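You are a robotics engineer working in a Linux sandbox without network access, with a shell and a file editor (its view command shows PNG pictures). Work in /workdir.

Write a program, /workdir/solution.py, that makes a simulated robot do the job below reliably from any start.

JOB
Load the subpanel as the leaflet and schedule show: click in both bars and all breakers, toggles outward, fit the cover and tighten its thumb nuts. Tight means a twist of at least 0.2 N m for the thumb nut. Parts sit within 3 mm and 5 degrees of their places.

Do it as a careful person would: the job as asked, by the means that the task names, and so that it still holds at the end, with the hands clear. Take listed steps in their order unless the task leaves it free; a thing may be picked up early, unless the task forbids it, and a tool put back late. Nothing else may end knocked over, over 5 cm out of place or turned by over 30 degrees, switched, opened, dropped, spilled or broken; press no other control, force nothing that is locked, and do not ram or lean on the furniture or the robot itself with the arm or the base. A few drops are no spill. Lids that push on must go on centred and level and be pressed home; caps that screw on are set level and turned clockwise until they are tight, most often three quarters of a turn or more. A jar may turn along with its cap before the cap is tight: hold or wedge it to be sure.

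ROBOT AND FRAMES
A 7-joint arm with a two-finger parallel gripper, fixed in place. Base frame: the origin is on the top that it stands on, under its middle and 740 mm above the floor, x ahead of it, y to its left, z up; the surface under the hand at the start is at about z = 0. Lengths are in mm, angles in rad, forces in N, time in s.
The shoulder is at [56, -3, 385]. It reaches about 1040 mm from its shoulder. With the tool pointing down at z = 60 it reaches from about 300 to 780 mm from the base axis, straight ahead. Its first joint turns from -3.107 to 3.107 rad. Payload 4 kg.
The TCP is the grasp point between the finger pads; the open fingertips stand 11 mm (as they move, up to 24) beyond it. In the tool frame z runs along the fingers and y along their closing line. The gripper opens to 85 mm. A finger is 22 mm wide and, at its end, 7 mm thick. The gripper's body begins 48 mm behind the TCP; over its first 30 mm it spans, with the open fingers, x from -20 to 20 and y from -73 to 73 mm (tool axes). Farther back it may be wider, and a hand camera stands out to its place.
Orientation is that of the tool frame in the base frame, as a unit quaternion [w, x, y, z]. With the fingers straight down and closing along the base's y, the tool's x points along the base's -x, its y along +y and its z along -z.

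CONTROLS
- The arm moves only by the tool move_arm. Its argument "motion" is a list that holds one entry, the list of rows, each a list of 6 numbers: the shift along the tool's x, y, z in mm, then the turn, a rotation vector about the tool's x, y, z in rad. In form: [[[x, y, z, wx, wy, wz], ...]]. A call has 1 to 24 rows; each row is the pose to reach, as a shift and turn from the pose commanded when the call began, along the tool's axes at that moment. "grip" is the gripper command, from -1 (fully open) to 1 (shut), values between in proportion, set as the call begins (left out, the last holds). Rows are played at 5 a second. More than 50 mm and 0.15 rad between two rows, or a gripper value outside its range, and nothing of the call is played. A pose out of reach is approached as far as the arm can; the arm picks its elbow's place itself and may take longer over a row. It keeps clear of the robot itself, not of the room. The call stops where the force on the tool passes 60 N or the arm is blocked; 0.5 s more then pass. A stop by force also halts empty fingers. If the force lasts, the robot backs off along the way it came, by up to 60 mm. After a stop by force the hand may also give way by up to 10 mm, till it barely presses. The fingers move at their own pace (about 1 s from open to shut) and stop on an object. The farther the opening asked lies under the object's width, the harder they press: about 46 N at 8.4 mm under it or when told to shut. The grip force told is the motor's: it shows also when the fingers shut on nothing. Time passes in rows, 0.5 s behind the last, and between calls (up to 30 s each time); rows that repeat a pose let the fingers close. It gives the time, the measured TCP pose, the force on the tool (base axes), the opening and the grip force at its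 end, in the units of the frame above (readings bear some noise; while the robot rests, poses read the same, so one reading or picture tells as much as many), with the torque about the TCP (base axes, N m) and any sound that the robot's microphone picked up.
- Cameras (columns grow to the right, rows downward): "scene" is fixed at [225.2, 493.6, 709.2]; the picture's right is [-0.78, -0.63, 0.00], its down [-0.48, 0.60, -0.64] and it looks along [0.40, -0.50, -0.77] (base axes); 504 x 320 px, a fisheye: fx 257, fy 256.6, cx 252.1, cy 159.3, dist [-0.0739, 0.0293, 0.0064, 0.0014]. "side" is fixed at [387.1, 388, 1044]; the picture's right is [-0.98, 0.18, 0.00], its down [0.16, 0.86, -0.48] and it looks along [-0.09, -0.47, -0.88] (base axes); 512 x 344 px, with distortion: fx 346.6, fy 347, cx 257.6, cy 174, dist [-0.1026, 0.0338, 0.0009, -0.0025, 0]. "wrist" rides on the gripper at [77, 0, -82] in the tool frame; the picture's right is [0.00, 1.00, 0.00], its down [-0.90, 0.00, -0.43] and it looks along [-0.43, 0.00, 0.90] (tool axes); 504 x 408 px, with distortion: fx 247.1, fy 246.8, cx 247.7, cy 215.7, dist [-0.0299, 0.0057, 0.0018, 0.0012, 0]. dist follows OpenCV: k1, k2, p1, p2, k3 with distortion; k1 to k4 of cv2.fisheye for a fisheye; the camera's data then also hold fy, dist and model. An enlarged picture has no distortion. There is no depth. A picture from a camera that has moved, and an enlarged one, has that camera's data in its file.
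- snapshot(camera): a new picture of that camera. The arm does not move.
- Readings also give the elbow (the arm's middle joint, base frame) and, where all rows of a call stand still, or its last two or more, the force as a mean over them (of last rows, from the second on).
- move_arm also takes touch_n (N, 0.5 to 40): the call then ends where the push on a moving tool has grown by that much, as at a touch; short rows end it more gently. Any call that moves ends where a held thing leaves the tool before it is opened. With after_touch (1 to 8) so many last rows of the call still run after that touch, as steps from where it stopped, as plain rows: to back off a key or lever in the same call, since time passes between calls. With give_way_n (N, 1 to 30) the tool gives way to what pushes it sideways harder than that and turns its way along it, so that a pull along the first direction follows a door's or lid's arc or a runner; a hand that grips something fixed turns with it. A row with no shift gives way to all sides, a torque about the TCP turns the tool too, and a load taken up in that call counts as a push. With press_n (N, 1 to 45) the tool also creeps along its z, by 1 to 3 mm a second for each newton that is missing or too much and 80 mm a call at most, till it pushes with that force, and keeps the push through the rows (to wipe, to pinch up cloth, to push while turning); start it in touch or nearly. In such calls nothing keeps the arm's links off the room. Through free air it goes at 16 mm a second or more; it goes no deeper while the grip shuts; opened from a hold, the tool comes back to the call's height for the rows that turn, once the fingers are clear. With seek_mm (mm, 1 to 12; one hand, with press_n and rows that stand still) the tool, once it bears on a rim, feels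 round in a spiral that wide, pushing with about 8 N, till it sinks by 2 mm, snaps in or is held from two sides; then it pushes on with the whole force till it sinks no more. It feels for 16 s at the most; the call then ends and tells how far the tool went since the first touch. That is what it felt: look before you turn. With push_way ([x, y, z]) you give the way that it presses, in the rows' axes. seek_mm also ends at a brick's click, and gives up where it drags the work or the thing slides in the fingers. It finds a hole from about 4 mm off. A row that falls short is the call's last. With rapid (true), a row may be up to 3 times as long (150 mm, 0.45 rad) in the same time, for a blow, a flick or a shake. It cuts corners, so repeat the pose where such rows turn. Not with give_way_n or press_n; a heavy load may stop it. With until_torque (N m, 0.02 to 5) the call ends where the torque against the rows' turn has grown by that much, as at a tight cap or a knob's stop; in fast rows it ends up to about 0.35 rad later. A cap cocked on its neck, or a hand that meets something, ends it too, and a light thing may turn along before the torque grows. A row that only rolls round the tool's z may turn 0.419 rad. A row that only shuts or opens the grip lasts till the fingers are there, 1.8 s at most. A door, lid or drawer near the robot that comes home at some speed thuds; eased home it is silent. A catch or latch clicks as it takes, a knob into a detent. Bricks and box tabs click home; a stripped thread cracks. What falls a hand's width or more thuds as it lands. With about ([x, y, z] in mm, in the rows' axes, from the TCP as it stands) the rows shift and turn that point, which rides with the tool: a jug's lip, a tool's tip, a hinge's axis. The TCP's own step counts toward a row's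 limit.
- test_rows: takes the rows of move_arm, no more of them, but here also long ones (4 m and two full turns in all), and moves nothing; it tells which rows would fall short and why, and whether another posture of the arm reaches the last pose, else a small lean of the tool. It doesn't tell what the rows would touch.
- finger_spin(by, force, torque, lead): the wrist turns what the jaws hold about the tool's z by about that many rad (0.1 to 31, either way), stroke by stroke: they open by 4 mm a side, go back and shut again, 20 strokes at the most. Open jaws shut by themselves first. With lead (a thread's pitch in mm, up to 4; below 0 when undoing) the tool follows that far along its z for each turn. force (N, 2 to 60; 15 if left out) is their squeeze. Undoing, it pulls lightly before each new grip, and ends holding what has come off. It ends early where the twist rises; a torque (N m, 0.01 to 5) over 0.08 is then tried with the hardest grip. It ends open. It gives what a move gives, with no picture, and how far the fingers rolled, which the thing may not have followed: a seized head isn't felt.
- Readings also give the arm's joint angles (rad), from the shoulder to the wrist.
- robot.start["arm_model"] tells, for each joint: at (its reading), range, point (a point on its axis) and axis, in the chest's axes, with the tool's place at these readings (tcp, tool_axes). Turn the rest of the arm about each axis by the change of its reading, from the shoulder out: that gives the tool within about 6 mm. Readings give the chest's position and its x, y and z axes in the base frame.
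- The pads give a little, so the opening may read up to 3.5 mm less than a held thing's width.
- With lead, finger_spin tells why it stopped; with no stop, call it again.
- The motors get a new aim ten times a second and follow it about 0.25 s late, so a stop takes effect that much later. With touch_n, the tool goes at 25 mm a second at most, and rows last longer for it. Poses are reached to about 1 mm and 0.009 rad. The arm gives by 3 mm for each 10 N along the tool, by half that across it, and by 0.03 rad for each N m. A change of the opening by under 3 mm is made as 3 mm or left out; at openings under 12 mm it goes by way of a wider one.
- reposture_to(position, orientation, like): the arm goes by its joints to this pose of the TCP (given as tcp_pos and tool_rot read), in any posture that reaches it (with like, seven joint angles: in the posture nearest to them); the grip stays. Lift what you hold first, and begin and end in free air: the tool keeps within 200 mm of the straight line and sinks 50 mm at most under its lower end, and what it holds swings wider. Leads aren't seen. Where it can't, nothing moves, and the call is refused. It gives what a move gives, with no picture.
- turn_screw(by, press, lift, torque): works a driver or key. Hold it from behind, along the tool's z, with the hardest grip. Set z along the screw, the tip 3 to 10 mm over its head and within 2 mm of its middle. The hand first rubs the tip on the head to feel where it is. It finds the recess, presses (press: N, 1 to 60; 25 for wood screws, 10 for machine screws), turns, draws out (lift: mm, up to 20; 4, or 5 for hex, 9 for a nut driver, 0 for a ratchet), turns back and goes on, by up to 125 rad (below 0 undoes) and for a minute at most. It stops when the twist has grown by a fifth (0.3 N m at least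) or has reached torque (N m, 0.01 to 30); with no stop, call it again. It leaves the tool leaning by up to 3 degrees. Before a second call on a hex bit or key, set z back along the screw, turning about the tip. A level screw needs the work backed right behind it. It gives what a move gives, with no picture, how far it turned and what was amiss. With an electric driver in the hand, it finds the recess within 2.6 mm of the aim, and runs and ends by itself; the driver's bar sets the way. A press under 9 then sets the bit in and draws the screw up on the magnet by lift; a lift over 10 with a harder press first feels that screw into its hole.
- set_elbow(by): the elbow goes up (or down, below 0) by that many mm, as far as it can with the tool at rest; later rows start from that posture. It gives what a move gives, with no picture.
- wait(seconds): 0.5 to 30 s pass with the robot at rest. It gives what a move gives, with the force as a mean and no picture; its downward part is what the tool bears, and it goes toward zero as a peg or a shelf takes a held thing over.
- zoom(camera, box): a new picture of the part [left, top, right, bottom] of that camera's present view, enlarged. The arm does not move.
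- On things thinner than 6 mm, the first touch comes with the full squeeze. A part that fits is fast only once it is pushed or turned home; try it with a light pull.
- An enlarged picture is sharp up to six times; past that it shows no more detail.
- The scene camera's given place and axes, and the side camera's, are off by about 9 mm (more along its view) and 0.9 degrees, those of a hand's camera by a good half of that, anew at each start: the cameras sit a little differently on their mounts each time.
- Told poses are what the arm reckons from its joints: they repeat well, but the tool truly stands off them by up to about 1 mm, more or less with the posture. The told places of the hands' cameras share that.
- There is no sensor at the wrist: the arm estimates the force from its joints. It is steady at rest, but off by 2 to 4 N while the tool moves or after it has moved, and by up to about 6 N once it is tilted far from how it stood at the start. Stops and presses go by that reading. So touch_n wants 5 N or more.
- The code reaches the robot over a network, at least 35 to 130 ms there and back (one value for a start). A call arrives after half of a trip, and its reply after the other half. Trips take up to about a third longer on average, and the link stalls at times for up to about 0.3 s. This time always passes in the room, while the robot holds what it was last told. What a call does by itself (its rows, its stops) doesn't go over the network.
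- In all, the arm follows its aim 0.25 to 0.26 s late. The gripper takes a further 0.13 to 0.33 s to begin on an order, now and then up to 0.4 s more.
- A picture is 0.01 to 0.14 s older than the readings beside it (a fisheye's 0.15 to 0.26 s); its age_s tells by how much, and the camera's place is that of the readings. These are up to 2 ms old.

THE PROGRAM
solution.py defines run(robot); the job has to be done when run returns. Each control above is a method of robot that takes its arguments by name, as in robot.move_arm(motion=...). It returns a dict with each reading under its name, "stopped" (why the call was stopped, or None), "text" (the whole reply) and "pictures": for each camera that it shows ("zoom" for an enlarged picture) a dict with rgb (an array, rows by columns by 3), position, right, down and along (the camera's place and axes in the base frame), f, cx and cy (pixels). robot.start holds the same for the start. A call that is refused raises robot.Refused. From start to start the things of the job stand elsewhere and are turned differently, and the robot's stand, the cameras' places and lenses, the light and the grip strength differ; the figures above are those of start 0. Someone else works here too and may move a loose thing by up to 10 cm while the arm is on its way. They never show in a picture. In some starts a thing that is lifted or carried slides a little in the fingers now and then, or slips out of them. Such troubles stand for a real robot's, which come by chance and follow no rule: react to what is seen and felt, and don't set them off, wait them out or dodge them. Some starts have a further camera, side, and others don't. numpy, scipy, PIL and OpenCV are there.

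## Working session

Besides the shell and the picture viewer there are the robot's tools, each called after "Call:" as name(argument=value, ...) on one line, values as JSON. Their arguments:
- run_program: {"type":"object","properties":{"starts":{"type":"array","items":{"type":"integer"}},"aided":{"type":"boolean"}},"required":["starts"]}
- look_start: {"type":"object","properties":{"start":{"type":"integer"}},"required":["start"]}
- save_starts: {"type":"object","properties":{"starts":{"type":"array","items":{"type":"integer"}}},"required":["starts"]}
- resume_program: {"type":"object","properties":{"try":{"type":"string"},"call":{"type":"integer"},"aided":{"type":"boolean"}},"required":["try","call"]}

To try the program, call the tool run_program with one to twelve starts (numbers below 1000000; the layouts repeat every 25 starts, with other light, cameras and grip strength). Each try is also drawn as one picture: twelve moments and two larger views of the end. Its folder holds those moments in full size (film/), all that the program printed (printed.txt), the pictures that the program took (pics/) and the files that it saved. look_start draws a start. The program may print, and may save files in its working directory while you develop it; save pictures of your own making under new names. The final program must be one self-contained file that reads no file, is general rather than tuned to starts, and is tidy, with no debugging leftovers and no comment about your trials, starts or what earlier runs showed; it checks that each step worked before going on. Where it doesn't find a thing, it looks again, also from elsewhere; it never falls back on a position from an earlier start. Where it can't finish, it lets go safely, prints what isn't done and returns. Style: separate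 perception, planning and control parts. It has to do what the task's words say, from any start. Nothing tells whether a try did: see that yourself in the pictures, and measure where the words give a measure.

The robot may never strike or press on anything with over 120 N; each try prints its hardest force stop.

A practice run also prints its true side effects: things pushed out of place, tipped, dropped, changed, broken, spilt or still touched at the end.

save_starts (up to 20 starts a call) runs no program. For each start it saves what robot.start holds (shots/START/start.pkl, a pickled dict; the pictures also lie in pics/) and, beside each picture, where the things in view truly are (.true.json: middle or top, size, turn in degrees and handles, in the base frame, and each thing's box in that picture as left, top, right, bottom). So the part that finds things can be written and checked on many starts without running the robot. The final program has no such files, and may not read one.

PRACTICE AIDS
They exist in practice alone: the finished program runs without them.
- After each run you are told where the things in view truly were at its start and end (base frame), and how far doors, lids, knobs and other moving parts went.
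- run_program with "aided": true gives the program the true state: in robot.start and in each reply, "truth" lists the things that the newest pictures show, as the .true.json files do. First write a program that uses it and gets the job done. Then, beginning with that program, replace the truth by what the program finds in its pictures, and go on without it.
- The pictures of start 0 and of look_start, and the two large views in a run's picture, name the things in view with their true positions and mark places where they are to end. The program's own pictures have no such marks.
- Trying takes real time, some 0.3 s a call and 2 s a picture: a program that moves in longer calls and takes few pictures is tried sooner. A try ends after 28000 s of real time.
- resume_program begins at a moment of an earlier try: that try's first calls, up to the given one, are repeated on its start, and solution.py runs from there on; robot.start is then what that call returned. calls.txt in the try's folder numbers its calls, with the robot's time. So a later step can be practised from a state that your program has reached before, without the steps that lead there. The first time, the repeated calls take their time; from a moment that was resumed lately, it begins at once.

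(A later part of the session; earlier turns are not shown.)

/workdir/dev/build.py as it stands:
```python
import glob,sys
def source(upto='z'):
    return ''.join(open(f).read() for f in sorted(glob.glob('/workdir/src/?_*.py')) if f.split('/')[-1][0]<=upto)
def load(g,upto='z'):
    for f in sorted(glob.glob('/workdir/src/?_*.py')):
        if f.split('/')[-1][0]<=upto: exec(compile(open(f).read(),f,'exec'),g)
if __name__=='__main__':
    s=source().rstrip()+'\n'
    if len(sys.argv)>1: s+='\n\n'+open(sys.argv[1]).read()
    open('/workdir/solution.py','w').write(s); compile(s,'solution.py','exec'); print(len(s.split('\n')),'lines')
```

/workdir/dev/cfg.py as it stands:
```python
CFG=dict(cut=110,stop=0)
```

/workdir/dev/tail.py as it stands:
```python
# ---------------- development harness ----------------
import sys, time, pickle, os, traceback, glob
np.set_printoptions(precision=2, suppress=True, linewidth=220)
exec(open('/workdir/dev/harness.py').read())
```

```bash
cd /workdir && for d in runs/034_*; do echo "== $d"; grep -E "measure_panel|survey ->|SETBACK|noroute|PRINT|Trace" $d/log.txt | cut -c1-170 | grep -v "Stopped: dev"; grep "sight" $d/log.txt | awk '{printf "%s ", $4} END {print ""}'; done
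```

```text
== runs/034_start101
  37     96 measure_panel -> (True, array([ 0.1,  0.7,  5.9, -0.2, -0.6,  0.2]), array([282.2,  59.6,  -0. ,   0. ,   0. , -90.7])) cpu=38.4
  77    193 survey -> 2 boards
  77    193 SETBACK dev stop
  79    218 PRINT step 0 t=218 real=464
s=0.72 s=0.81 s=0.77 s=0.77 s=0.73 s=0.76 s=0.76 s=0.79 s=0.82 
== runs/034_start102
  38     92 measure_panel -> (True, array([ -3.1,   2.4, -10.2,  -0.3,   0.1,   0.2]), array([298.3, 144.3,  -0. ,   0. ,   0. , -90.1])) cpu=37.9
  79    175 survey -> 2 boards
  79    175 SETBACK dev stop
  82    204 PRINT step 0 t=204 real=430
s=0.57 s=0.71 s=0.64 s=0.65 s=0.65 s=0.64 s=0.67 s=0.66 s=0.68 
== runs/034_start114
  39     91 measure_panel -> (True, array([-1.1,  2.1,  5.7, -0.4,  0.2,  0.5]), array([285.4, 242.3,  -0. ,   0. ,   0. , -92.5])) cpu=39.1
  84    200 survey -> 2 boards
  84    200 SETBACK dev stop
  85    224 PRINT step 0 t=224 real=451
s=0.70 s=0.79 s=0.75 s=0.74 s=0.74 s=0.72 s=0.74 s=0.77 s=0.82 
== runs/034_start124
  38     92 measure_panel -> (True, array([-4.1, -3.4,  3.9, -0.4,  0.5, -0.1]), array([274.5, 141.5,  -0. ,   0. ,   0. , -87.3])) cpu=38.8
  83    194 survey -> 2 boards
  83    194 SETBACK dev stop
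  84    217 PRINT step 0 t=217 real=448
s=0.64 s=0.75 s=0.71 s=0.69 s=0.68 s=0.69 s=0.72 s=0.73 s=0.75 
== runs/034_start129
  36     91 measure_panel -> (True, array([-2.1,  2.3,  0.6, -0.5,  0.7, -0.3]), array([310. , 249.3,  -0. ,  -0. ,  -0. , -89.9])) cpu=38.7
  69    159 survey -> 2 boards
  69    159 SETBACK dev stop
  70    182 PRINT step 0 t=182 real=428
s=0.82 s=0.83 s=0.80 s=0.80 s=0.77 s=0.78 s=0.80 s=0.80 s=0.83 
== runs/034_start135
  37     89 measure_panel -> (True, array([ 2.4, -0.7,  4. , -0.3,  0.2, -0.1]), array([309.7, 150.3,  -0. ,   0. ,  -0. , -90.1])) cpu=38.7
  75    173 survey -> 2 boards
  75    173 SETBACK dev stop
  76    197 PRINT step 0 t=197 real=440
s=0.80 s=0.82 s=0.82 s=0.81 s=0.79 s=0.84 s=0.81 s=0.82 s=0.86 
== runs/034_start136
  41     93 measure_panel -> (True, array([-3.5, -0.4, -1.9,  0. , -0.5,  0.7]), array([ 276.8, -207.4,   -0. ,   -0. ,   -0. , -135.6])) cpu=38.1
  68    160 SETBACK the hand cannot get there
  70    165 SETBACK the hand cannot get there
  81    190 survey -> 2 boards
  81    190 SETBACK dev stop
  83    217 PRINT step 0 t=217 real=470
s=0.68 s=0.79 s=0.76 s=0.75 s=0.71 s=0.71 s=0.74 s=0.77 s=0.80 
== runs/034_start146
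  37     90 measure_panel -> (True, array([-0.8, -2.2, -5.4,  0. ,  0. , -0. ]), array([310. , 149.9,   0. ,   0. ,  -0. , -90.1])) cpu=38.2
  74    167 survey -> 2 boards
  74    167 SETBACK dev stop
  75    189 PRINT step 0 t=189 real=415
s=0.79 s=0.83 s=0.82 s=0.82 s=0.83 s=0.83 s=0.80 s=0.83 s=0.87 
== runs/034_start149
  37     90 measure_panel -> (True, array([-1.9,  3. , -9.3,  0.2,  0.1,  0. ]), array([275.3, 141. ,  -0. ,   0. ,  -0. , -87.3])) cpu=36.6
  84    197 survey -> 2 boards
  84    197 SETBACK dev stop
  85    218 PRINT step 0 t=218 real=412
s=0.67 s=0.76 s=0.74 s=0.73 s=0.71 s=0.70 s=0.75 s=0.76 s=0.79 
== runs/034_start153
  38     89 measure_panel -> (True, array([-7.7, -4.3,  0.5, -0.3, -0.2, -0.3]), array([292.8,  42.4,   0. ,   0. ,  -0. , -91.1])) cpu=37.8
  75    172 survey -> 2 boards
  75    172 SETBACK dev stop
  76    194 PRINT step 0 t=194 real=419
s=0.65 s=0.72 s=0.71 s=0.70 s=0.67 s=0.69 s=0.70 s=0.71 s=0.72 
== runs/034_start158
  38     90 measure_panel -> (True, array([ 2.1,  0.8,  9.1, -0.6, -0.1,  0.6]), array([309.9,  99.6,  -0. ,  -0. ,   0. , -89.9])) cpu=38.2
  78    180 survey -> 2 boards
  78    180 SETBACK dev stop
  79    202 PRINT step 0 t=202 real=420
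s=0.71 s=0.76 s=0.76 s=0.76 s=0.76 s=0.76 s=0.75 s=0.77 s=0.82 
== runs/034_start163
  36     92 measure_panel -> (True, array([ 2.1,  0.1,  3.9,  0.1, -0.2, -0. ]), array([309.9, 250.6,   0. ,   0. ,  -0. , -90. ])) cpu=36.2
  72    176 survey -> 2 boards
  72    176 SETBACK dev stop
  73    198 PRINT step 0 t=198 real=372
s=0.73 s=0.77 s=0.73 s=0.73 s=0.73 s=0.75 s=0.73 s=0.76 s=0.82 
```

```bash
cd /workdir && cat dev/t_sv.py; cat dev/d.py | head -80; grep -E "sight|cal " runs/034_start101/log.txt | cut -c1-170
```

```text
from d import *
from t_scene import NAMES
def check(run,s,k=0):
    sc,st=RS(run,k); out=[]; used=set()
    for t in truth_things(s%25):
        if t['name'] not in NAMES: continue
        c=[p for p in sc.loose if np.linalg.norm(p.middle[:2]-t['centre'][:2])<12]
        if not c: out.append(f"MISS {t['name']} {np.round(t['centre'])}"); continue
        used|={id(p) for p in c}
        if c[0].kind is not NAMES[t['name']]: out.append(f"KIND {t['name']} as {desc(c[0])}")
    out+=[desc(p) for p in sc.loose if id(p) not in used]
    print(s,[ (apply(inverse(sc.panel),T[:3,3])[:2].round(), round(bearing((inverse(sc.panel)@T)[:3,0]))) for T in sc.boards.values()],*out)
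if __name__=='__main__':
    for d in sorted(glob.glob(f'runs/{sys.argv[1]}_*')):
        try: check(d[5:],int(d.split('start')[1]))
        except FileNotFoundError: print(d,'no state')
import sys,pickle,glob,json,time; sys.path.insert(0,'/workdir/dev')
import build; build.load(globals())
from layouts import things as truth_things
np.set_printoptions(precision=2,suppress=True,linewidth=200)
STARTS=sorted(int(d.split('/')[-1]) for d in glob.glob('/workdir/data/*'))
def LV(f,mount=np.eye(4)):
    p=pickle.load(open(f if f.endswith('.pkl') else f+'.pkl','rb')); T=np.eye(4); T[:3,:3]=p['rot'];T[:3,3]=p['tcp']
    v=View(p,frame(p['position'],np.array(p['right']),p['along']),p['opening'],mount); v.read=T; return v
def views(s,pat,mount=np.eye(4)): return [LV(f,mount) for f in sorted(glob.glob(f'/workdir/data/{s}/{pat}.pkl'))]
def true_pose(s,name):
    t=[t for t in truth_things(s) if t['name']==name][0]; return shift(*t['centre'][:2],0)@turn(Z,t['yaw'])
def canvas(v,k=2,gain=1.0): return np.clip(cv2.resize(v.rgb[:,:,::-1],None,fx=k,fy=k,interpolation=cv2.INTER_CUBIC)*gain,0,255).astype(np.uint8)
def dots(im,v,P,col=(0,255,0),r=0):
    k=im.shape[1]/v.size[0]
    for u,w in np.round((v.project(P)+.5)*k-.5).astype(int):
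        if 0<=u<im.shape[1] and 0<=w<im.shape[0]: im[max(w-r,0):w+r+1,max(u-r,0):u+r+1]=col
def draw(im,v,shape,pose,col=(0,255,0),r=0):
    ok=~shape.body.grown(-.15).hide(shape.sharp,apply(inverse(pose),v.eye)); dots(im,v,apply(pose,shape.points[ok]),col,r)
def wire(im,v,B,col=(0,255,255)):
    C=B.corners().reshape(-1,8,3)
    for c in C:
        for i in range(8):
            for b in (1,2,4):
                if not i&b: dots(im,v,np.linspace(c[i],c[i|b],int(np.linalg.norm(c[i]-c[i|b])*2)+2),col)
def mosaic(ims,nc,out='/workdir/tmp/m.png'):
    h=max(i.shape[0] for i in ims);w=max(i.shape[1] for i in ims); ims=[cv2.copyMakeBorder(i,0,h-i.shape[0],0,w-i.shape[1],0) for i in ims]
    while len(ims)%nc: ims.append(ims[0]*0)
    cv2.imwrite(out,np.vstack([np.hstack(ims[i:i+nc]) for i in range(0,len(ims),nc)]))
def show6(T): return np.r_[T[:3,3],np.degrees(rotvec(T))]
def unpack(d): return d and Part(MODELS[d['model']], d['pose'], d['score'], {KINDS[k]: v for k, v in d['misfits'].items()}, d['grain'], d['screws'])
def load_scene(d):
    if not d: return None
    sc = Scene(d['table']); sc.panel = d['panel']; sc.boards = {(LEAFLET, SCHEDULE_BOARD)[k]: v for k, v in d['boards'].items()}
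    sc.loose = [unpack(p) for p in d['loose']]; sc.fitted = [unpack(p) for p in d['fitted']]; return sc
def RD(run): return sorted(glob.glob(f"/workdir/runs/{run}*"),key=len)[0]
def RV(run,n,mount=None):
    p=pickle.load(open(f'{RD(run)}/v{n:04d}.pkl','rb')); p['rgb']=cv2.imdecode(p['jpg'],1)[:,:,::-1].copy()
    v=View(p,p['told'],p['opening'],p['mount'] if mount is None else mount); v.d=p; v.n=n; v.scene=load_scene(p['scene']); v.part=unpack(p['part']); return v
def RVS(run,a=0,b=9999,mount=None): return [RV(run,n,mount) for n in sorted(int(f[-8:-4]) for f in glob.glob(RD(run)+'/v*.pkl')) if a<=n<=b]
def RS(run,k):
    st=pickle.load(open(f'{RD(run)}/state{k:02d}.pkl','rb')); return load_scene(st['scene']),st
def desc(p):
    if p is None: return 'None'
    up = 'xyz'[abs(p.pose[2, :3]).argmax()]; up = ('+' if p.pose[2, 'xyz'.index(up)] > 0 else '-') + up
    m = sorted(p.misfits.values())
    return f"<{p.kind.name[:9]} {p.middle.round().astype(int)} {up} s={p.score:.2f} g={p.grain:.1f}" + (f" mis={m[0]:.2f}/{m[1]:.2f}" if len(m) > 1 else f" scr={p.screws:.1f}" if p.model in BARS else '') + '>'
def overlay(v,sc,k=2,gain=1.0):
    im=canvas(v,k,gain)
    for p in sc.loose+sc.fitted: draw(im,v,p.model.shape,p.pose,(0,255,0) if p in sc.loose else (255,255,0))
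    return im
  18     30    sight s=0.72 seen=0.71 [   7.2   12.5    4.1    0.3   -0.7 -178.8]
  18     30    cal 1 [ 1.5 -0.7  4.9 -0.2 -0.4  0. ] [284.   60.9  -0.    0.    0.  -90.5]
  21     45    sight s=0.81 seen=0.71 [ 2.2 -4.9  0.9 -0.3  0.1  0. ]
  21     45    cal 2 [ 0.4  0.5  5.9 -0.2 -0.6 -0.1] [281.9  59.3  -0.    0.   -0.  -90.4]
  23     50    sight s=0.77 seen=0.59 [ 0.2  0.1  0.  -0.1 -0.  -0.1]
  23     50    cal 3 [ 0.6  0.6  6.  -0.2 -0.6 -0.1] [282.   59.3  -0.    0.   -0.  -90.5]
  25     57    sight s=0.77 seen=0.64 [-2.   0.   0.6  0.2  0.  -0.1]
  25     57    cal 4 [ 0.2  0.6  5.8 -0.2 -0.6  0.1] [282.1  59.7  -0.    0.    0.  -90.7]
  27     65    sight s=0.73 seen=0.59 [ 1.1  0.4  0.4 -0.1 -0.1 -0. ]
  27     65    cal 5 [ 0.   0.8  5.8 -0.2 -0.7  0.1] [282.4  59.6  -0.    0.    0.  -90.7]
  30     75    sight s=0.76 seen=0.61 [-0.8 -0.9  0.3 -0.2  0.   0.1]
  30     75    cal 6 [ 0.1  0.9  5.9 -0.2 -0.6  0.1] [282.2  59.7  -0.    0.    0.  -90.7]
  32     82    sight s=0.76 seen=0.65 [ 1.3  0.4  0.7 -0.2 -0.1 -0.1]
  32     82    cal 7 [ 0.2  0.7  5.9 -0.2 -0.6  0.2] [282.3  59.6  -0.    0.    0.  -90.8]
  35     89    sight s=0.79 seen=0.61 [-0.8 -0.4  0.3 -0.2 -0.   0. ]
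  35     89    cal 8 [ 0.1  0.8  5.9 -0.2 -0.6  0.2] [282.3  59.7  -0.    0.    0.  -90.7]
  37     96    sight s=0.82 seen=0.71 [ 0.5 -0.7  0.2 -0.2 -0.   0.1]
  37     96    cal 9 [ 0.1  0.7  5.9 -0.2 -0.6  0.2] [282.2  59.6  -0.    0.    0.  -90.7]
```

```bash
cd /workdir && python dev/t_sv.py 034 2>&1 | cut -c1-400; cat src/c_vision.py
```

```text
101 [(array([  6., 244.]), 1), (array([-336.,  274.]), 2)] <thumb nut [ 560 -228    7] +z s=0.59 g=1.5> <thumb nut [ 431 -323    7] +z s=0.53 g=1.4>
102 [(array([-36., 211.]), -2), (array([-394.,  273.]), 2)] <thumb nut [ 538 -138    7] +z s=0.58 g=1.6> <thumb nut [465  10   7] +z s=0.54 g=1.5>
114 [(array([-18., 241.]), 2), (array([-378.,  270.]), -3)] <thumb nut [543 -41   7] +z s=0.71 g=1.5> <thumb nut [601 -52   7] +z s=0.65 g=1.4>
124 [(array([  2., 252.]), -3), (array([-376.,  323.]), -5)] <thumb nut [ 670 -103    7] +z s=0.70 g=1.4> <thumb nut [ 607 -201    7] +z s=0.64 g=1.4>
129 [(array([  2., 218.]), 0), (array([-365.,  257.]), 0)] <neutral b [734 128   8] -z s=0.51 g=1.5 scr=1.0> <thumb nut [632  -5   7] +z s=0.68 g=1.4> <thumb nut [ 670 -146    7] +z s=0.66 g=1.5>
135 [(array([ -1., 219.]), 0), (array([-272.,  244.]), -7)] <ground ba [570 559   8] -z s=0.53 g=1.3 scr=2.3> <thumb nut [ 554 -111    7] +z s=0.58 g=1.6> <thumb nut [ 557 -164    7] +z s=0.57 g=1.5>
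136 [(array([ 13., 187.]), 1), (array([-367.,  214.]), -3)] <thumb nut [ 127 -645    7] +z s=0.63 g=1.5> <thumb nut [  17 -627    7] +z s=0.57 g=1.7>
146 [(array([ -0., 218.]), 0), (array([-375.,  245.]), 5)] <thumb nut [489  46   7] +z s=0.72 g=1.4> <thumb nut [ 551 -209    7] +z s=0.62 g=1.6>
149 [(array([  3., 253.]), -3), (array([-376.,  324.]), -5)] <thumb nut [ 671 -105    7] +z s=0.72 g=1.4> <thumb nut [ 608 -203    7] +z s=0.62 g=1.5>
153 [(array([-14., 236.]), 1), (array([-429.,  258.]), -5)] <thumb nut [ 487 -328    7] +z s=0.68 g=1.5> <thumb nut [466  87   7] +z s=0.55 g=1.6>
158 [(array([ -0., 218.]), 0), (array([-376.,  268.]), 0)] <thumb nut [ 676 -221    7] +z s=0.74 g=1.4> <thumb nut [ 437 -187    7] +z s=0.52 g=1.4>
163 [(array([ -1., 218.]), 0), (array([-383.,  265.]), -5)] <thumb nut [489 145   7] +z s=0.65 g=1.4> <thumb nut [532 -11   7] +z s=0.56 g=1.5>
# ======================================================================================
# Perception: pictures, and fitting a shape's edges to them
# ======================================================================================

class View:
    """A picture of the hand camera, with the place of the camera and of the fingers."""

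    def __init__(self, picture, told, opening, mount):
        self.rgb = picture['rgb']
        self.tone = cv2.GaussianBlur(np.sqrt(self.rgb.astype(np.float32) + 4), (0, 0), 0.7)
        self.size = np.array(self.rgb.shape[1::-1])
        self.focal = np.array([picture['f'], picture.get('fy', picture['f'])], float)
        self.centre = np.array([picture['cx'], picture['cy']], float)
        self.distortion = picture.get('dist', np.zeros(5))
        self.told, self.tool = told, told @ inverse(CAMERA_ON_TOOL)
        self.fingers = (fingers(int(round(opening))) + box(30, 38, (-90, -64))).at(self.tool)
        self.remount(mount)

    def remount(self, mount):
        """Takes account of how the camera truly sits on its mount."""
        self.pose = self.told @ mount
        self.eye = self.pose[:3, 3]

    def project(self, points):
        local = (points - self.eye) @ self.pose[:3, :3]
        depth = np.maximum(local[..., 2], 1e-3)
        x, y = np.clip(local[..., 0] / depth, -2, 2), np.clip(local[..., 1] / depth, -2, 2)
        k1, k2, p1, p2, k3 = self.distortion
        r2 = x * x + y * y
        radial = 1 + r2 * (k1 + r2 * (k2 + r2 * k3))
        bent = np.stack([x * radial + 2 * p1 * x * y + p2 * (r2 + 2 * x * x),
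                         y * radial + 2 * p2 * x * y + p1 * (r2 + 2 * y * y)], -1)
        return bent * self.focal + self.centre

    def grain(self, point):
        """The size of a pixel there, in mm."""
        return np.linalg.norm(point - self.eye) / self.focal[0]

    def frames(self, points, border=4):
        pixels = self.project(points)
        return ((pixels > border) & (pixels < self.size - 1 - border)).all(-1)

    def shows(self, points, blockers):
        """Tells which points lie in the picture with neither the fingers nor a blocker before them."""
        shown = self.frames(points)
        if shown.any():
            middle = points[shown].mean(0)
            spread = np.linalg.norm(points[shown] - middle, axis=1).max()
            sight = np.linspace(middle, self.eye, int(np.linalg.norm(self.eye - middle) / 30) + 2)
            blockers = self.fingers.grown(1.5) + blockers
            near = blockers[blockers.distance(sight).min(1) < spread + 15]
            shown[shown] = ~near.hide(points[shown], self.eye)
        return shown

    def sample(self, image, pixels):
        flat = pixels.reshape(len(pixels), -1, 2).astype(np.float32)
        values = cv2.remap(image, flat, None, cv2.INTER_LINEAR, borderMode=cv2.BORDER_REPLICATE)
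        return values.reshape(pixels.shape[:-1] + image.shape[2:])

    def colours(self, points):
        return self.sample(self.rgb, self.project(points)) if len(points) else np.zeros((0, 3))


@dataclass
class Edges:
    """What pictures show across a shape's edges: per edge point, the nearest steps in colour."""
    point: np.ndarray
    across: np.ndarray
    pixel: np.ndarray       # mm per pixel across the edge
    length: np.ndarray      # of the point's piece of edge, in pixels
    offset: np.ndarray
    strength: np.ndarray

    @staticmethod
    def joined(parts):
        return Edges(*(np.concatenate(column) for column in zip(*(vars(part).values() for part in parts))))

    def match(self, moved, spread):
        """Offset and weight of the step that suits each point best once it has moved across."""
        spread = np.maximum(spread, 0.7 * self.pixel)[:, None]
        weight = self.strength * np.exp(-0.5 * ((self.offset - moved[..., None]) / spread) ** 2)
        best = weight.argmax(-1)
        return self.offset[np.arange(len(self.point)), best], weight.max(-1)

    def slopes(self, pivot):
        """How far each point moves across its edge for a shift, and a turn about the pivot."""
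        return np.hstack([self.across, np.cross(self.point - pivot, self.across)])


def find_edges(shape, pose, view, reach, blockers):
    """Looks for colour steps within `reach` of each visible edge point; None if there are few."""
    eye = apply(inverse(pose), view.eye)
    sight, grain = unit(shape.points - eye), np.linalg.norm(shape.points - eye, axis=1) / view.focal[0]
    facing = np.linalg.norm(np.cross(sight, shape.tangents), axis=1)
    resolved = shape.outline | (abs((sight * shape.discs).sum(1)) > 2.5 * grain)
    seen = (facing > 0.3) & resolved & view.frames(apply(pose, shape.points))
    seen[seen] = ~shape.body.grown(-0.15).hide(shape.sharp[seen], eye)
    seen[seen] = view.shows(apply(pose, shape.points[seen]), blockers)
    if seen.sum() < 6:
        return None
    point, tangent = apply(pose, shape.points[seen]), shape.tangents[seen] @ pose[:3, :3].T
    across = unit(np.cross(point - view.eye, tangent))
    at = view.project(point)
    along = unit(view.project(point + 0.5 * tangent) - at)
    normal = along[:, ::-1] * [-1, 1]
    per_mm = ((view.project(point + 0.5 * across) - at) * normal).sum(1) * 2
    normal, pixel = normal * np.sign(per_mm)[:, None], 1 / abs(per_mm)
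    span = int(np.clip(reach / np.median(pixel), 2, 60)) + 2
    run = np.arange(-span, span + 0.1, 0.5)
    grid = (at[:, None, None] + run[:, None, None] * normal[:, None, None]
            + np.array([-1.5, 0, 1.5])[:, None] * along[:, None, None])
    strip = view.sample(view.tone, grid)
    profile = strip.mean(2)
    step = np.linalg.norm(profile[:, 2:] - profile[:, :-2], axis=2)
    askew = np.linalg.norm(strip[:, 2:-2, 2] - strip[:, 2:-2, 0], axis=2) / 3
    before, here, after = step[:, :-2], step[:, 1:-1], step[:, 2:]
    peak = (here > before) & (here >= after)
    offset = run[2:-2] + 0.25 * (before - after) / np.minimum(before + after - 2 * here, -1e-6)
    clear = np.maximum(here - askew, 0) * peak
    strength = clear ** 2 / (clear ** 2 + 0.3 ** 2)
    order = np.argsort(-strength * (1 - 0.3 * abs(run[2:-2]) / span), axis=1)[:, :5]
    strength = np.pad(np.take_along_axis(strength, order, 1), ((0, 0), (0, 5 - order.shape[1])))
    offset = np.pad(np.take_along_axis(offset * peak, order, 1), ((0, 0), (0, 5 - order.shape[1])))
    return Edges(point, across, pixel, (shape.lengths * facing / grain)[seen], offset * pixel[:, None], strength)


def settle(edges, slopes, spread, start=None, known=0.0, worth=20):
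    """Least squares on the matched steps, drawn ever tighter. The unknowns are scaled so that
    1 is their usual size; `known` is how far they have strayed from their usual value already.
    The points err together, so they count as no more than `worth` independent ones."""
    change = np.zeros(slopes.shape[1]) if start is None else start
    for width in np.geomspace(max(spread, 0.25), 0.25, 6):
        offset, weight = edges.match(slopes @ change, width)
        weight = weight * worth / max(weight.sum(), worth) / (0.25 * edges.pixel ** 2 + 0.25 ** 2)
        system = slopes.T @ (slopes * weight[:, None]) + np.eye(len(change))
        change = np.linalg.solve(system, slopes.T @ (weight * offset) - known)
    return change


def scan(edges, slopes, reach):
    """The best of a grid of values of the first three unknowns, and the grid's step in mm."""
    step = max(reach / 5, 0.8 * np.median(edges.pixel))
    ticks = np.arange(-int(reach / step), int(reach / step) + 1) * step
    scale = np.percentile(abs(slopes[:, :3]), 95, axis=0) + 1e-3
    grid = np.array(list(itertools.product(*[ticks[abs(ticks) <= 3 * s] / s for s in scale])))
    some = slice(None, None, len(slopes) // 200 + 1)
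    few = Edges(*(column[some] for column in vars(edges).values()))
    votes = few.match(grid @ slopes[some, :3].T, 0.6 * step)[1] @ few.length
    return np.pad(grid[votes.argmax()], (0, slopes.shape[1] - 3)), step


def freedom(shifts, turns):
    """The ways that a thing may move, as columns (shift, turn in rad) of their usual size. The
    first two shifts and the first turn are the ones that are searched widely."""
    columns = [np.r_[v, 0, 0, 0] for v in shifts] + [np.r_[0, 0, 0, np.radians(v)] for v in turns]
    columns.insert(2, columns.pop(len(shifts)))
    return np.column_stack(columns)


FLAT = freedom([10 * X, 10 * Y], [10 * Z])
NEARLY_FLAT = freedom([2 * X, 2 * Y, 0.6 * Z], [2 * Z, 0.15 * X, 0.15 * Y])
ALMOST_FIXED = freedom([1.5 * X, 1.5 * Y, 1.0 * Z], [0.3 * Z, 0.15 * X, 0.15 * Y])
ANY_WAY = freedom([10 * X, 10 * Y, 10 * Z], [10 * Z, 5 * X, 5 * Y])


@dataclass
class Fit:
    pose: np.ndarray
    score: float = 0.0      # the share of the visible edges that the pictures bear out
    seen: float = 0.0       # how many edge points were visible, against all in the shape's outline
    weight: float = 0.0     # how many pixels of edge speak for it, beyond what chance gives


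def fit(shape, pose, views, ways, reach, blockers=Boxes()):
    """Moves the shape in the given ways until its edges lie on those of the pictures."""
    result, total = Fit(pose), np.zeros(ways.shape[1])
    for window in [reach] + [w for w in (3.0, 1.2) if w < reach]:
        found = [find_edges(shape, result.pose, view, 1.3 * window, blockers) for view in views]
        if not any(found):
            return Fit(result.pose)
        edges = Edges.joined([part for part in found if part])
        pivot = apply(result.pose, shape.middle)
        slopes = edges.slopes(pivot) @ ways
        start, spread = scan(edges, slopes, window) if window == reach > 1.5 else (None, window / 3)
        change = settle(edges, slopes, spread, start, total)
        total += change
        motion = ways @ change
        matched = edges.match(slopes @ change, 0.4)[1]
        result = Fit(shift(motion[:3]) @ about(pivot, twist(motion[3:])) @ result.pose, matched.mean(),
                     len(slopes) / shape.outline.sum(), (matched - 0.3) @ edges.length)
    return result


def fit_in_hand(shape, grip, was_up, view, blockers):
    """Where a part lies between the pads, and whether it has slid there. Unless it has, its slant and
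    its height along `was_up` (in its own frame) are known from the table that it was taken off."""
    pose, closing = view.tool @ inverse(grip.pose), view.tool[:3, 1]
    up = pose[:3, :3] @ was_up
    level = np.cross(closing, up)
    unmoved = fit(shape, pose, [view], freedom([2 * level, 0.6 * up, 0.5 * closing],
                                               [0.15 * closing, 0.3 * up, 0.15 * level]), 4, blockers)
    ways = freedom([2 * level, 2 * up, 0.5 * closing], [2.5 * closing, 0.4 * up, 0.4 * level])
    pinch = apply(view.tool, (fingertip(grip.width) - 7) * Z)
    guesses = [shift(-drop * unit(Z - closing * closing[2])) @ about(pinch, turn(closing, angle)) @ pose
               for drop in range(0, 36, 5) for angle in np.r_[-45:46:7.5]]
    moved = max((fit(shape, guess, [view], ways, 4, blockers) for guess in guesses
                 if shape.body.at(guess).distance(pinch[None]).min() < 9), key=lambda each: each.weight, default=unmoved)
    distance, angle = difference(moved.pose @ shift(shape.middle), unmoved.pose @ shift(shape.middle))
    slid = moved.weight > (1.35 if distance > 3 or angle > 7 else 2.2) * unmoved.weight + 20
    return moved if slid else unmoved, slid


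def sight_panel(guess, view, reach):
    """The panel as one picture shows it, within `reach` of the guess and either way round. Its slots
    repeat, so the fit begins at many places, and the best of these go on."""
    steps, fits = np.arange(-reach, reach + 1, 20), []
    starts = [guess @ shift(x, y, 0) for x, y in itertools.product(steps, steps)]
    for ways, window, keep in ((FLAT, 12, 5), (ANY_WAY, 6, 4), (ANY_WAY, 4, 1)):
        fits = sorted((fit(PANEL, start, [view], ways, window) for start in starts), key=lambda each: -each.weight)[:keep]
        starts = [shift(depth * unit(view.eye - guess[:3, 3])) @ each.pose @ turn(Z, yaw)
                  for each in fits for depth in (-12, 0, 12) for yaw in (0, 180)]
    return fits[0]


def calibrate(sightings):
    """How the camera sits on its mount, and where the panel stands, from pictures of the panel, each with
    its pose in the camera's frame. At each the arm may have been a little off its readings."""
    def motion(values, usual_shift, usual_turn):
        return shift(usual_shift * values[:3]) @ twist(np.radians(usual_turn) * values[3:])

    def poses(unknowns):
        return motion(unknowns[:6], 6, 0.7), first @ motion(np.r_[unknowns[6:8], 0, 0, 0, unknowns[8]], 50, 20)

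    def errors(unknowns):
        (mount, panel), rows = poses(unknowns), [unknowns]
        for (view, seen), slip in zip(sightings, unknowns[9:].reshape(-1, 6)):
            there = apply(seen, marks)
            due = apply(inverse(view.told @ motion(slip, 0.5, 0.06) @ mount) @ panel, marks)
            framed = view.frames(apply(view.pose, there))
            rows.append((due * there[:, 2:] / due[:, 2:] - there)[framed, :2].ravel() / 0.3)
        return np.concatenate(rows)

    marks = (PANEL_HULL + box(84, 90, (4, 20)) + box(40, 40, (14, 20))).corners()
    first = flattened(sightings[0][0].pose @ sightings[0][1])
    return poses(least_squares(errors, np.zeros(9 + 6 * len(sightings)), loss='soft_l1', f_scale=2).x)
```

```bash
cd /workdir && cat src/b_things.py
```

```text
# ======================================================================================
# The robot's and the job's things
# ======================================================================================

FULL_OPENING = 85.0
CAMERA_ON_TOOL = frame([76.9, 0, -81.4], Y, np.array([-0.4303, 0, 0.9027]))


def fingertip(opening):
    """How far the fingertips stand beyond the TCP: they swing forward as they close."""
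    return np.sqrt(57.5 ** 2 - (opening / 2 - 5.5) ** 2) - 33.2


def link(a, b, half_width, half_thickness):
    """A finger link between two (y, z) points of the tool frame."""
    a, b = np.array([0, *a]), np.array([0, *b])
    return box(half_width, half_thickness, np.linalg.norm(b - a) / 2).at(frame((a + b) / 2, X, b - a))


@lru_cache(maxsize=None)
def fingers(opening):
    pad, tip = opening / 2, fingertip(opening)
    swing = np.arccos((pad - 5.5) / 57.5) - 0.98
    knuckle = (30.6 + 31.8 * np.cos(swing), 31.8 * np.sin(swing) - 83.3)
    return mirrored(solid(
        box(11, (pad, pad + 7.5), (tip - 15, tip)),
        box(11, (pad, pad + 13), (tip - 38, tip - 15)),
        box(14, (pad + 1, pad + 15), (tip - 52, tip - 37)),
        link((pad + 8, tip - 42), (pad + 30, tip - 51), 14, 7),
        link((13, -78), (pad + 8, tip - 44), 20, 6),
        link((pad + 26, tip - 51), knuckle, 14, 7),
        box(14, (25, knuckle[0] + 7), (-95, knuckle[1] + 5))), Y)


@lru_cache(maxsize=None)
def hand(opening):
    """Fingers, palm, camera and wrist in the tool frame."""
    return fingers(opening) + solid(box(30, 38, (-90, -64)), box(39, 39, (-150, -90)), box(42, 42, (-350, -150)),
                                    box((35, 102), 26, (-135, -70)), box((35, 85), 46, (-185, -145)))


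class Shape:
    """A solid with points along the edges that a camera can see on it: those of its boxes, and
    rings (middle, radius, normal). `warm` is the part that is copper or yellow; the rest is grey."""

    def __init__(self, body, step, bevel=0.0, rings=(), drawn=None, warm=Boxes()):
        self.body, self.warm = body, warm
        self.drawn = body if drawn is None else drawn
        corners = body.corners()
        self.low, self.high = corners.min(0), corners.max(0)
        self.middle, self.radius = (self.low + self.high) / 2, np.linalg.norm(self.high - self.low) / 2
        rows = [self.box_edges(step, bevel)] + [self.ring_edge(step, *ring) for ring in rings]
        self.sharp, self.points, pieces, self.discs = (np.vstack(column) for column in zip(*rows))
        self.tangents, self.lengths = unit(pieces), np.linalg.norm(pieces, axis=1)
        self.outline = ~self.discs.any(1)       # `discs` holds radius times normal for the small rings

    def box_edges(self, step, bevel):
        rows = []
        for middle, half, axes in zip(self.drawn.middle, self.drawn.half, self.drawn.axes):
            for along, s, t in itertools.product(range(3), (-1, 1), (-1, 1)):
                count = int(2 * (half[along] - 1) / step + 0.6)
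                u, v = s * axes[:, along - 1], t * axes[:, along - 2]
                for k in range(count):
                    run = (half[along] - 1) * ((2 * k + 1) / count - 1)
                    rows.append([middle + run * axes[:, along] + half[along - 1] * u + half[along - 2] * v,
                                 axes[:, along] * 2 * half[along] / count, u, v])
        point, piece, u, v = np.reshape(rows, (-1, 4, 3)).transpose(1, 0, 2)
        filled = sum((self.drawn.distance(point + 0.2 * (s * u + t * v)) == 0).any(0).astype(int)
                     for s, t in itertools.product((-1, 1), (-1, 1)))
        rounded = point - bevel * (u + v) * (filled == 1)[:, None]
        keep = filled % 2 == 1
        return point[keep], rounded[keep], piece[keep], 0 * point[keep]

    @staticmethod
    def ring_edge(step, middle, radius, normal=Z):
        pose = frame(middle, Y, normal)
        angles = np.linspace(0, 360, max(6, int(2 * np.pi * radius / step)), endpoint=False)
        points = apply(pose, [radius * heading(angle) for angle in angles])
        pieces = np.cross(normal, points - middle) * 2 * np.pi / len(angles)
        return points, points, pieces, np.tile(normal * radius * (radius < 5), (len(angles), 1))


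# The panel's frame: x to the right, y to the back where the lugs are, origin under its middle.
PITCH, COLUMN, SLOT_FLOOR = 25.4, 41.5, 14.0
BAR_COLUMN, BAR_FLOOR = 113.0, 38.0
STUD, STUD_TOP, COVER_SEAT = 107.0, 84.0, 66.0
THREAD = 6.1        # so many turns, of 1 mm each, take a thumb nut home


def bar_holder(x, half_length):
    lips = mirrored(mirrored(box((7.7, 10.2), (20, half_length + 3.1), (BAR_FLOOR, 41.7)), X)
                    + box(7.7, (half_length + 0.7, half_length + 3.1), (BAR_FLOOR, 41.7)), Y)
    return (box(10.2, half_length + 3.1, (4, BAR_FLOOR)) + lips).at(shift(x, 0, 0))


def panel_shape():
    walls = mirrored(box((142.3, 144.8), 124.8, (4, 65.6)), X) + mirrored(box(142.3, (122.3, 124.8), (4, 65.6)), Y)
    slots = solid(box(84, 91, (4, SLOT_FLOOR)), mirrored(box((80.3, 84), 90, (SLOT_FLOOR, 21.4)), X),
                  *[box(80.3, (k * PITCH - 1, k * PITCH + 1), (SLOT_FLOOR, 18.8)) for k in np.arange(-3.5, 4)])
    bus = box(2.4, 89.5, (SLOT_FLOOR, 25.4))
    body = solid(box(144.8, 124.8, (0, 4)), walls, slots, bus, bar_holder(-BAR_COLUMN, 70),
                 bar_holder(BAR_COLUMN, 45), mirrored(box((27.3, 52.3), (98, 115), (4, 29)), X))
    studs = mirrored(box(5.5, (STUD - 5.5, STUD + 5.5), (4, COVER_SEAT))
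                     + box(3, (STUD - 3, STUD + 3), (COVER_SEAT, STUD_TOP)), Y)
    return Shape(body + studs + mirrored(box((33, 47), (100, 114), (29, 35)), X), step=9, drawn=body, warm=bus)


def cover_shape():
    plate = solid(mirrored(box((64.1, 145), 125, (0, 2)), X), mirrored(box(64.1, (91, 125), (0, 2)), Y),
                  box(19.1, 91, (0, 2)))
    holes = [(np.array([0, side * STUD, 2.0]), 3.9) for side in (-1, 1)]
    return Shape(plate + box(8, 66, (2, 18)), step=8, rings=holes, drawn=plate)


def breaker_shape(poles):
    """Origin under its middle; the toggle sits toward +x, which is to face outward."""
    half = poles * PITCH / 2 - 0.3
    body = solid(box(38, half - 1.4, (0, 5.4)), box(38, half, (5.4, 44)), box(21, half, (44, 58)),
                 box((1.2, 13.9), half - 4.3, (58, 68)))
    return Shape(body, step=4, bevel=0.35)


def bar_shape(length, terminals, copper):
    """Origin under its middle, long along y, the screws on top and the wire holes in the sides."""
    body, rings = box(7, length / 2, (0, 17)), []
    for y in 10.16 * (np.arange(terminals) - (terminals - 1) / 2):
        rings += [(np.array([0, y, 18]), 2.9)] + [(np.array([x, y, 8.5]), 1.9, X) for x in (-7, 7)]
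    return Shape(body + box(3, length / 2 - 6, (17, 18)), step=4, bevel=0.15, rings=rings, drawn=body,
                 warm=body if copper else Boxes())


def nut_shape():
    body = solid(*[box(12.4, 3.4, (0, 14)).at(turn(Z, angle)) for angle in range(0, 180, 30)])
    return Shape(body, step=2.5, drawn=Boxes(), rings=[(14 * Z, 12.7), (0 * Z, 12.7), (14 * Z, 3.2)], warm=body)


def board_shape(width, span, lean, foot, printed):
    """A sheet that leans back from its foot, which is the origin, with printed fields."""
    sheet = box(width / 2, span, (-3, 0)).at(turn(X, 90 - lean))
    return Shape(sheet + foot, step=10, drawn=sheet + printed.at(turn(X, 90 - lean)))


PANEL, COVER, NUT = panel_shape(), cover_shape(), nut_shape()
SINGLE, DOUBLE = breaker_shape(1), breaker_shape(2)
LONG_BAR, SHORT_BAR = bar_shape(140, 13, copper=False), bar_shape(90, 8, copper=True)
LEAFLET = board_shape(420, (8, 308), 30, box(210, (5, 190), (0, 8)), box(200, (102, 189), (0, 0.3)))
STAND = solid(box((-90, 121), (-130, 216), (67, 101)), box(22, 22, (101, 1200)).at(shift(-55, 161, 0)),
              *[box(127, 34, (0, 67)).at(turn(Z, angle)) for angle in range(0, 180, 30)],
              box(50, 50, (101, 440)).at(shift(60, 0, 0)))
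PANEL_HULL = box(144.8, 124.8, (0, 65.6))
# The work keeps within this far of the panel, which stands in the middle of the worktop.
FENCE = mirrored(box((670, 2000), 2000, (0, 1200)), X) + mirrored(box(670, (540, 2000), (0, 1200)), Y)


def resting(shape, tip):
    """The pose in which the shape, tipped over like this, lies on the table above the origin."""
    corners = apply(tip, shape.body.corners())
    middle = (corners.min(0) + corners.max(0)) / 2
    return shift(-middle[0], -middle[1], -corners[:, 2].min()) @ tip


@dataclass(eq=False)
class Grip:
    pose: np.ndarray        # of the tool, in the part's frame
    width: float
    drawback: float = 0.0
    firm: bool = True       # whether the part can be pressed home by it
    play: float = 0.0       # how much wider the part may come to lie askew between the pads

    def opening(self, in_panel=False):
        """How far the fingers stand open to come to the part and to leave it."""
        return int(min(self.width + max(6 if in_panel else 12, self.play + 7), FULL_OPENING))


def pinches(closing, width, toward_hand, tip, drawback=0.0, firm=True):
    """The two grips, one for each side of the camera, that put the fingertips' middle at `tip`."""
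    return [Grip(frame(tip + fingertip(width) * toward_hand, side * np.cross(closing, toward_hand), -toward_hand),
                 width, drawback, firm) for side in (1, -1)]


def sine_cosine(degrees):
    return np.sin(np.radians(degrees)), np.cos(np.radians(degrees))


def breaker_grips(shape):
    """By the ends of the raised block, either within its width, to go in beside a neighbour, or
    clear of the table when it lies on its side; or else by the body or a shoulder."""
    half, grips = shape.high[1], pinches(X, 42, Z, 45.7 * Z)
    for side, angle in itertools.product((-1, 1), (8, 15, 22, 30, 37)):
        sin, cos = sine_cosine(angle)
        across = min(0, half - 1.7 - 11 * cos - 12.3 * sin / cos)
        grips += pinches(X, 42, side * sin * Y + cos * Z, side * across * Y + (45.7 + 11 * sin) * Z, 0.5 * sin * cos)
    for side, angle in itertools.product((-1, 1), range(0, 136, 15)):
        sin, cos = sine_cosine(angle)
        across = max(3.5 - half + 11 * abs(cos), half - 25)
        if 15 <= angle <= 105:
            tip = side * across * Y + (45.7 + 11 * sin + 1.3 * max(0, -cos) * (half - across)) * Z
            grips += pinches(X, 42, side * sin * Y + cos * Z, tip, 0.5 * abs(cos))
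        grips += pinches(X, 76, side * sin * Y + cos * Z, side * across * Y + 26 * Z, 0.8, False)
        grips += pinches(Y, 2 * half, side * sin * X + cos * Z, 12 * side * sin * X + (26 + 10 * cos) * Z, 0.8, False)
    for side, end, angle in itertools.product((-1, 1), (-1, 1), range(0, 76, 15)):
        sin, cos = sine_cosine(angle)
        tip = end * (23 + 11 * cos) * X + side * max(3.5 - half + 11 * sin, half - 25) * Y + 22 * Z
        grips += pinches(Z, 44, end * sin * X + side * cos * Y, tip, 1.2, False)
    return grips


def bar_grips(shape):
    """By the sides, which fits into the holder, or by top and bottom."""
    grips, end = [], shape.high[1] - 12
    for angle, along in itertools.product(range(-60, 61, 15), (-end, -16, 0, 16, end)):
        sin, cos = sine_cosine(angle)
        rise, drawback = 11 * abs(sin), 0.6 * sin ** 2 + abs(along) / 40
        grips += pinches(X, 14, sin * Y + cos * Z, (along - 4 * sin) * Y + (4.5 + rise) * Z, drawback, abs(along) < 20)
        for side in (-1, 1):
            tip = (along - 4 * sin) * Y + side * (rise - 4.5) * X + 9 * Z
            grips += pinches(Z, 18, sin * Y + side * cos * X, tip, drawback, False)
    return grips


def tilted_grips(width, height, tilts, yaws, lead=4):
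    """Grips from above across x, the fingertips' lowest corner at this height. The more they are tilted,
    the farther past the middle they reach, by `lead`."""
    grips = []
    for tilt, yaw in itertools.product(tilts, yaws):
        (sin, cos), spin = sine_cosine(tilt), turn(Z, yaw)
        tip = -np.clip(lead * sin, -7, 7) * Y + (height + 11 * abs(sin)) * Z
        grips += pinches(apply(spin, X), width, apply(spin, sin * Y + cos * Z), apply(spin, tip), 2 * sin ** 2)
    return grips


@dataclass(eq=False)
class Model:
    """A shape of part, with the ways that it can be gripped, lie on the table, and be turned in its place."""
    shape: Shape
    grips: list
    hover: float                # how far over its place it is held to be measured
    yaws: tuple = (0,)
    lying: tuple = (SAME,)      # how it may be found
    fallen: tuple = ()          # how else it may lie after a fall
    parked: tuple = (SAME,)     # how it may be set down

    def rests(self, tips):
        return [resting(self.shape, tip) for tip in tips]


ON_SIDE, ON_END = (turn(X, 90), turn(X, -90)), (turn(Y, 90), turn(Y, -90))
ONE_POLE, TWO_POLE = (Model(shape, breaker_grips(shape), 76, (0,), (SAME, *ON_SIDE), ON_END, (SAME, *ON_SIDE))
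                      for shape in (SINGLE, DOUBLE))
LONG, SHORT = (Model(shape, bar_grips(shape), 45, (0, 180), (SAME, turn(Y, 90)), (),
                     (SAME, turn(Y, 90), turn(Y, -90), turn(X, 90), turn(X, -90))) for shape in (LONG_BAR, SHORT_BAR))
PLATE = Model(COVER, tilted_grips(16, 4.5, range(-40, 41, 10), [0]), 32, (0, 180))
KNOB = Model(NUT, tilted_grips(25, 2.5, range(-40, 41, 10), range(0, 180, 30)), 42, range(0, 360, 30))
BREAKERS, BARS = (ONE_POLE, TWO_POLE), (LONG, SHORT)
MODELS = (PLATE, *BREAKERS, *BARS, KNOB)


@dataclass(eq=False)
class Kind:
    """A kind of part. Breakers differ in how light the body is against the table, and in the
    toggle's shade against the body."""
    name: str
    model: Model
    lightness: float = None
    toggle: tuple = None


DRYER = Kind('dryer breaker', TWO_POLE, -0.55, (0.12, -0.05, 0.3))
RANGE = Kind('range breaker', TWO_POLE, 0.13, (-0.32, 0.97, -0.04))
FIFTEEN = Kind('15 A breaker', ONE_POLE, -0.55, (0.21, -0.49, -0.08))
TWENTY = Kind('20 A breaker', ONE_POLE, 0.13, (-0.45, 0.74, -0.29))
GROUND_FAULT = Kind('ground fault breaker', ONE_POLE, 0.5, (-1.3, 0.0, 0.0))
ARC_FAULT = Kind('arc fault breaker', ONE_POLE, 0.5, (-0.76, -0.14, -0.23))
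NEUTRAL_BAR, GROUND_BAR = Kind('neutral bar', LONG), Kind('ground bar', SHORT)
PANEL_COVER, THUMB_NUT = Kind('cover', PLATE), Kind('thumb nut', KNOB)
KINDS = [DRYER, RANGE, FIFTEEN, TWENTY, GROUND_FAULT, ARC_FAULT, NEUTRAL_BAR, GROUND_BAR, PANEL_COVER, THUMB_NUT]


@dataclass(eq=False)
class Place:
    """Where a part belongs, in the panel's frame."""
    kind: Kind
    pose: np.ndarray
    where: str


def column(name, side, kinds):
    """The places of one column of the schedule, from the lugs to the front, toggles outward."""
    places, edge = [], 3.5 * PITCH
    for number, kind in enumerate(kinds, 1):
        width = PITCH * (2 if kind.model is TWO_POLE else 1)
        pose = shift(side * COLUMN, edge - width / 2, SLOT_FLOOR) @ turn(Z, 90 - 90 * side)
        places.append(Place(kind, pose, f'{name} column, place {number}'))
        edge -= width
    return places


# In the leaflet's order.
PLACES = [Place(NEUTRAL_BAR, shift(-BAR_COLUMN, 0, BAR_FLOOR), 'left holder'),
          Place(GROUND_BAR, shift(BAR_COLUMN, 0, BAR_FLOOR), 'right holder'),
          *column('left', -1, [DRYER, FIFTEEN, GROUND_FAULT, FIFTEEN, FIFTEEN, GROUND_FAULT]),
          *column('right', 1, [TWENTY, ARC_FAULT, TWENTY, RANGE, ARC_FAULT, TWENTY]),
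          Place(PANEL_COVER, shift(0, 0, COVER_SEAT), 'on the studs'),
          Place(THUMB_NUT, shift(0, STUD, COVER_SEAT + 2), 'back stud'),
          Place(THUMB_NUT, shift(0, -STUD, COVER_SEAT + 2), 'front stud')]


def schedule_entry(place):
    """The field that the schedule shows for a breaker, and the label in it."""
    side, (_, along, _) = np.sign(place.pose[0, 3]), place.pose[:3, 3]
    half = 1.083 * place.kind.model.shape.high[1] - 0.4
    entry = box((5 * side, 99 * side), half, (0, 0.3)) + box((55 * side, 89 * side), half - 5, (0.3, 0.6))
    return entry.at(shift(0, 135.5 + 1.083 * along, 0))


SCHEDULE_BOARD = board_shape(220, (15, 315), 25, box(80, (-8, 70), (0, 20)),
                             solid(*(schedule_entry(place) for place in PLACES if place.kind.model in BREAKERS)))
# What shows of the loaded panel through the cover.
LOADED = Shape(solid(*(place.kind.model.shape.body.at(place.pose) for place in PLACES if place.kind.model in BREAKERS)),
               step=5, bevel=0.35, rings=[(np.array([0, side * STUD, STUD_TOP]), 3.0) for side in (-1, 1)])
```

```bash
cd /workdir && echo "CFG=dict(cut=110)" > dev/cfg.py && python dev/build.py dev/tail.py && rm -rf runs/034_*/film runs/034_*/pics; df -h /workdir | tail -1
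```

```text
2089 lines
/dev/vda        252G  3.9G   78G   5% /
```

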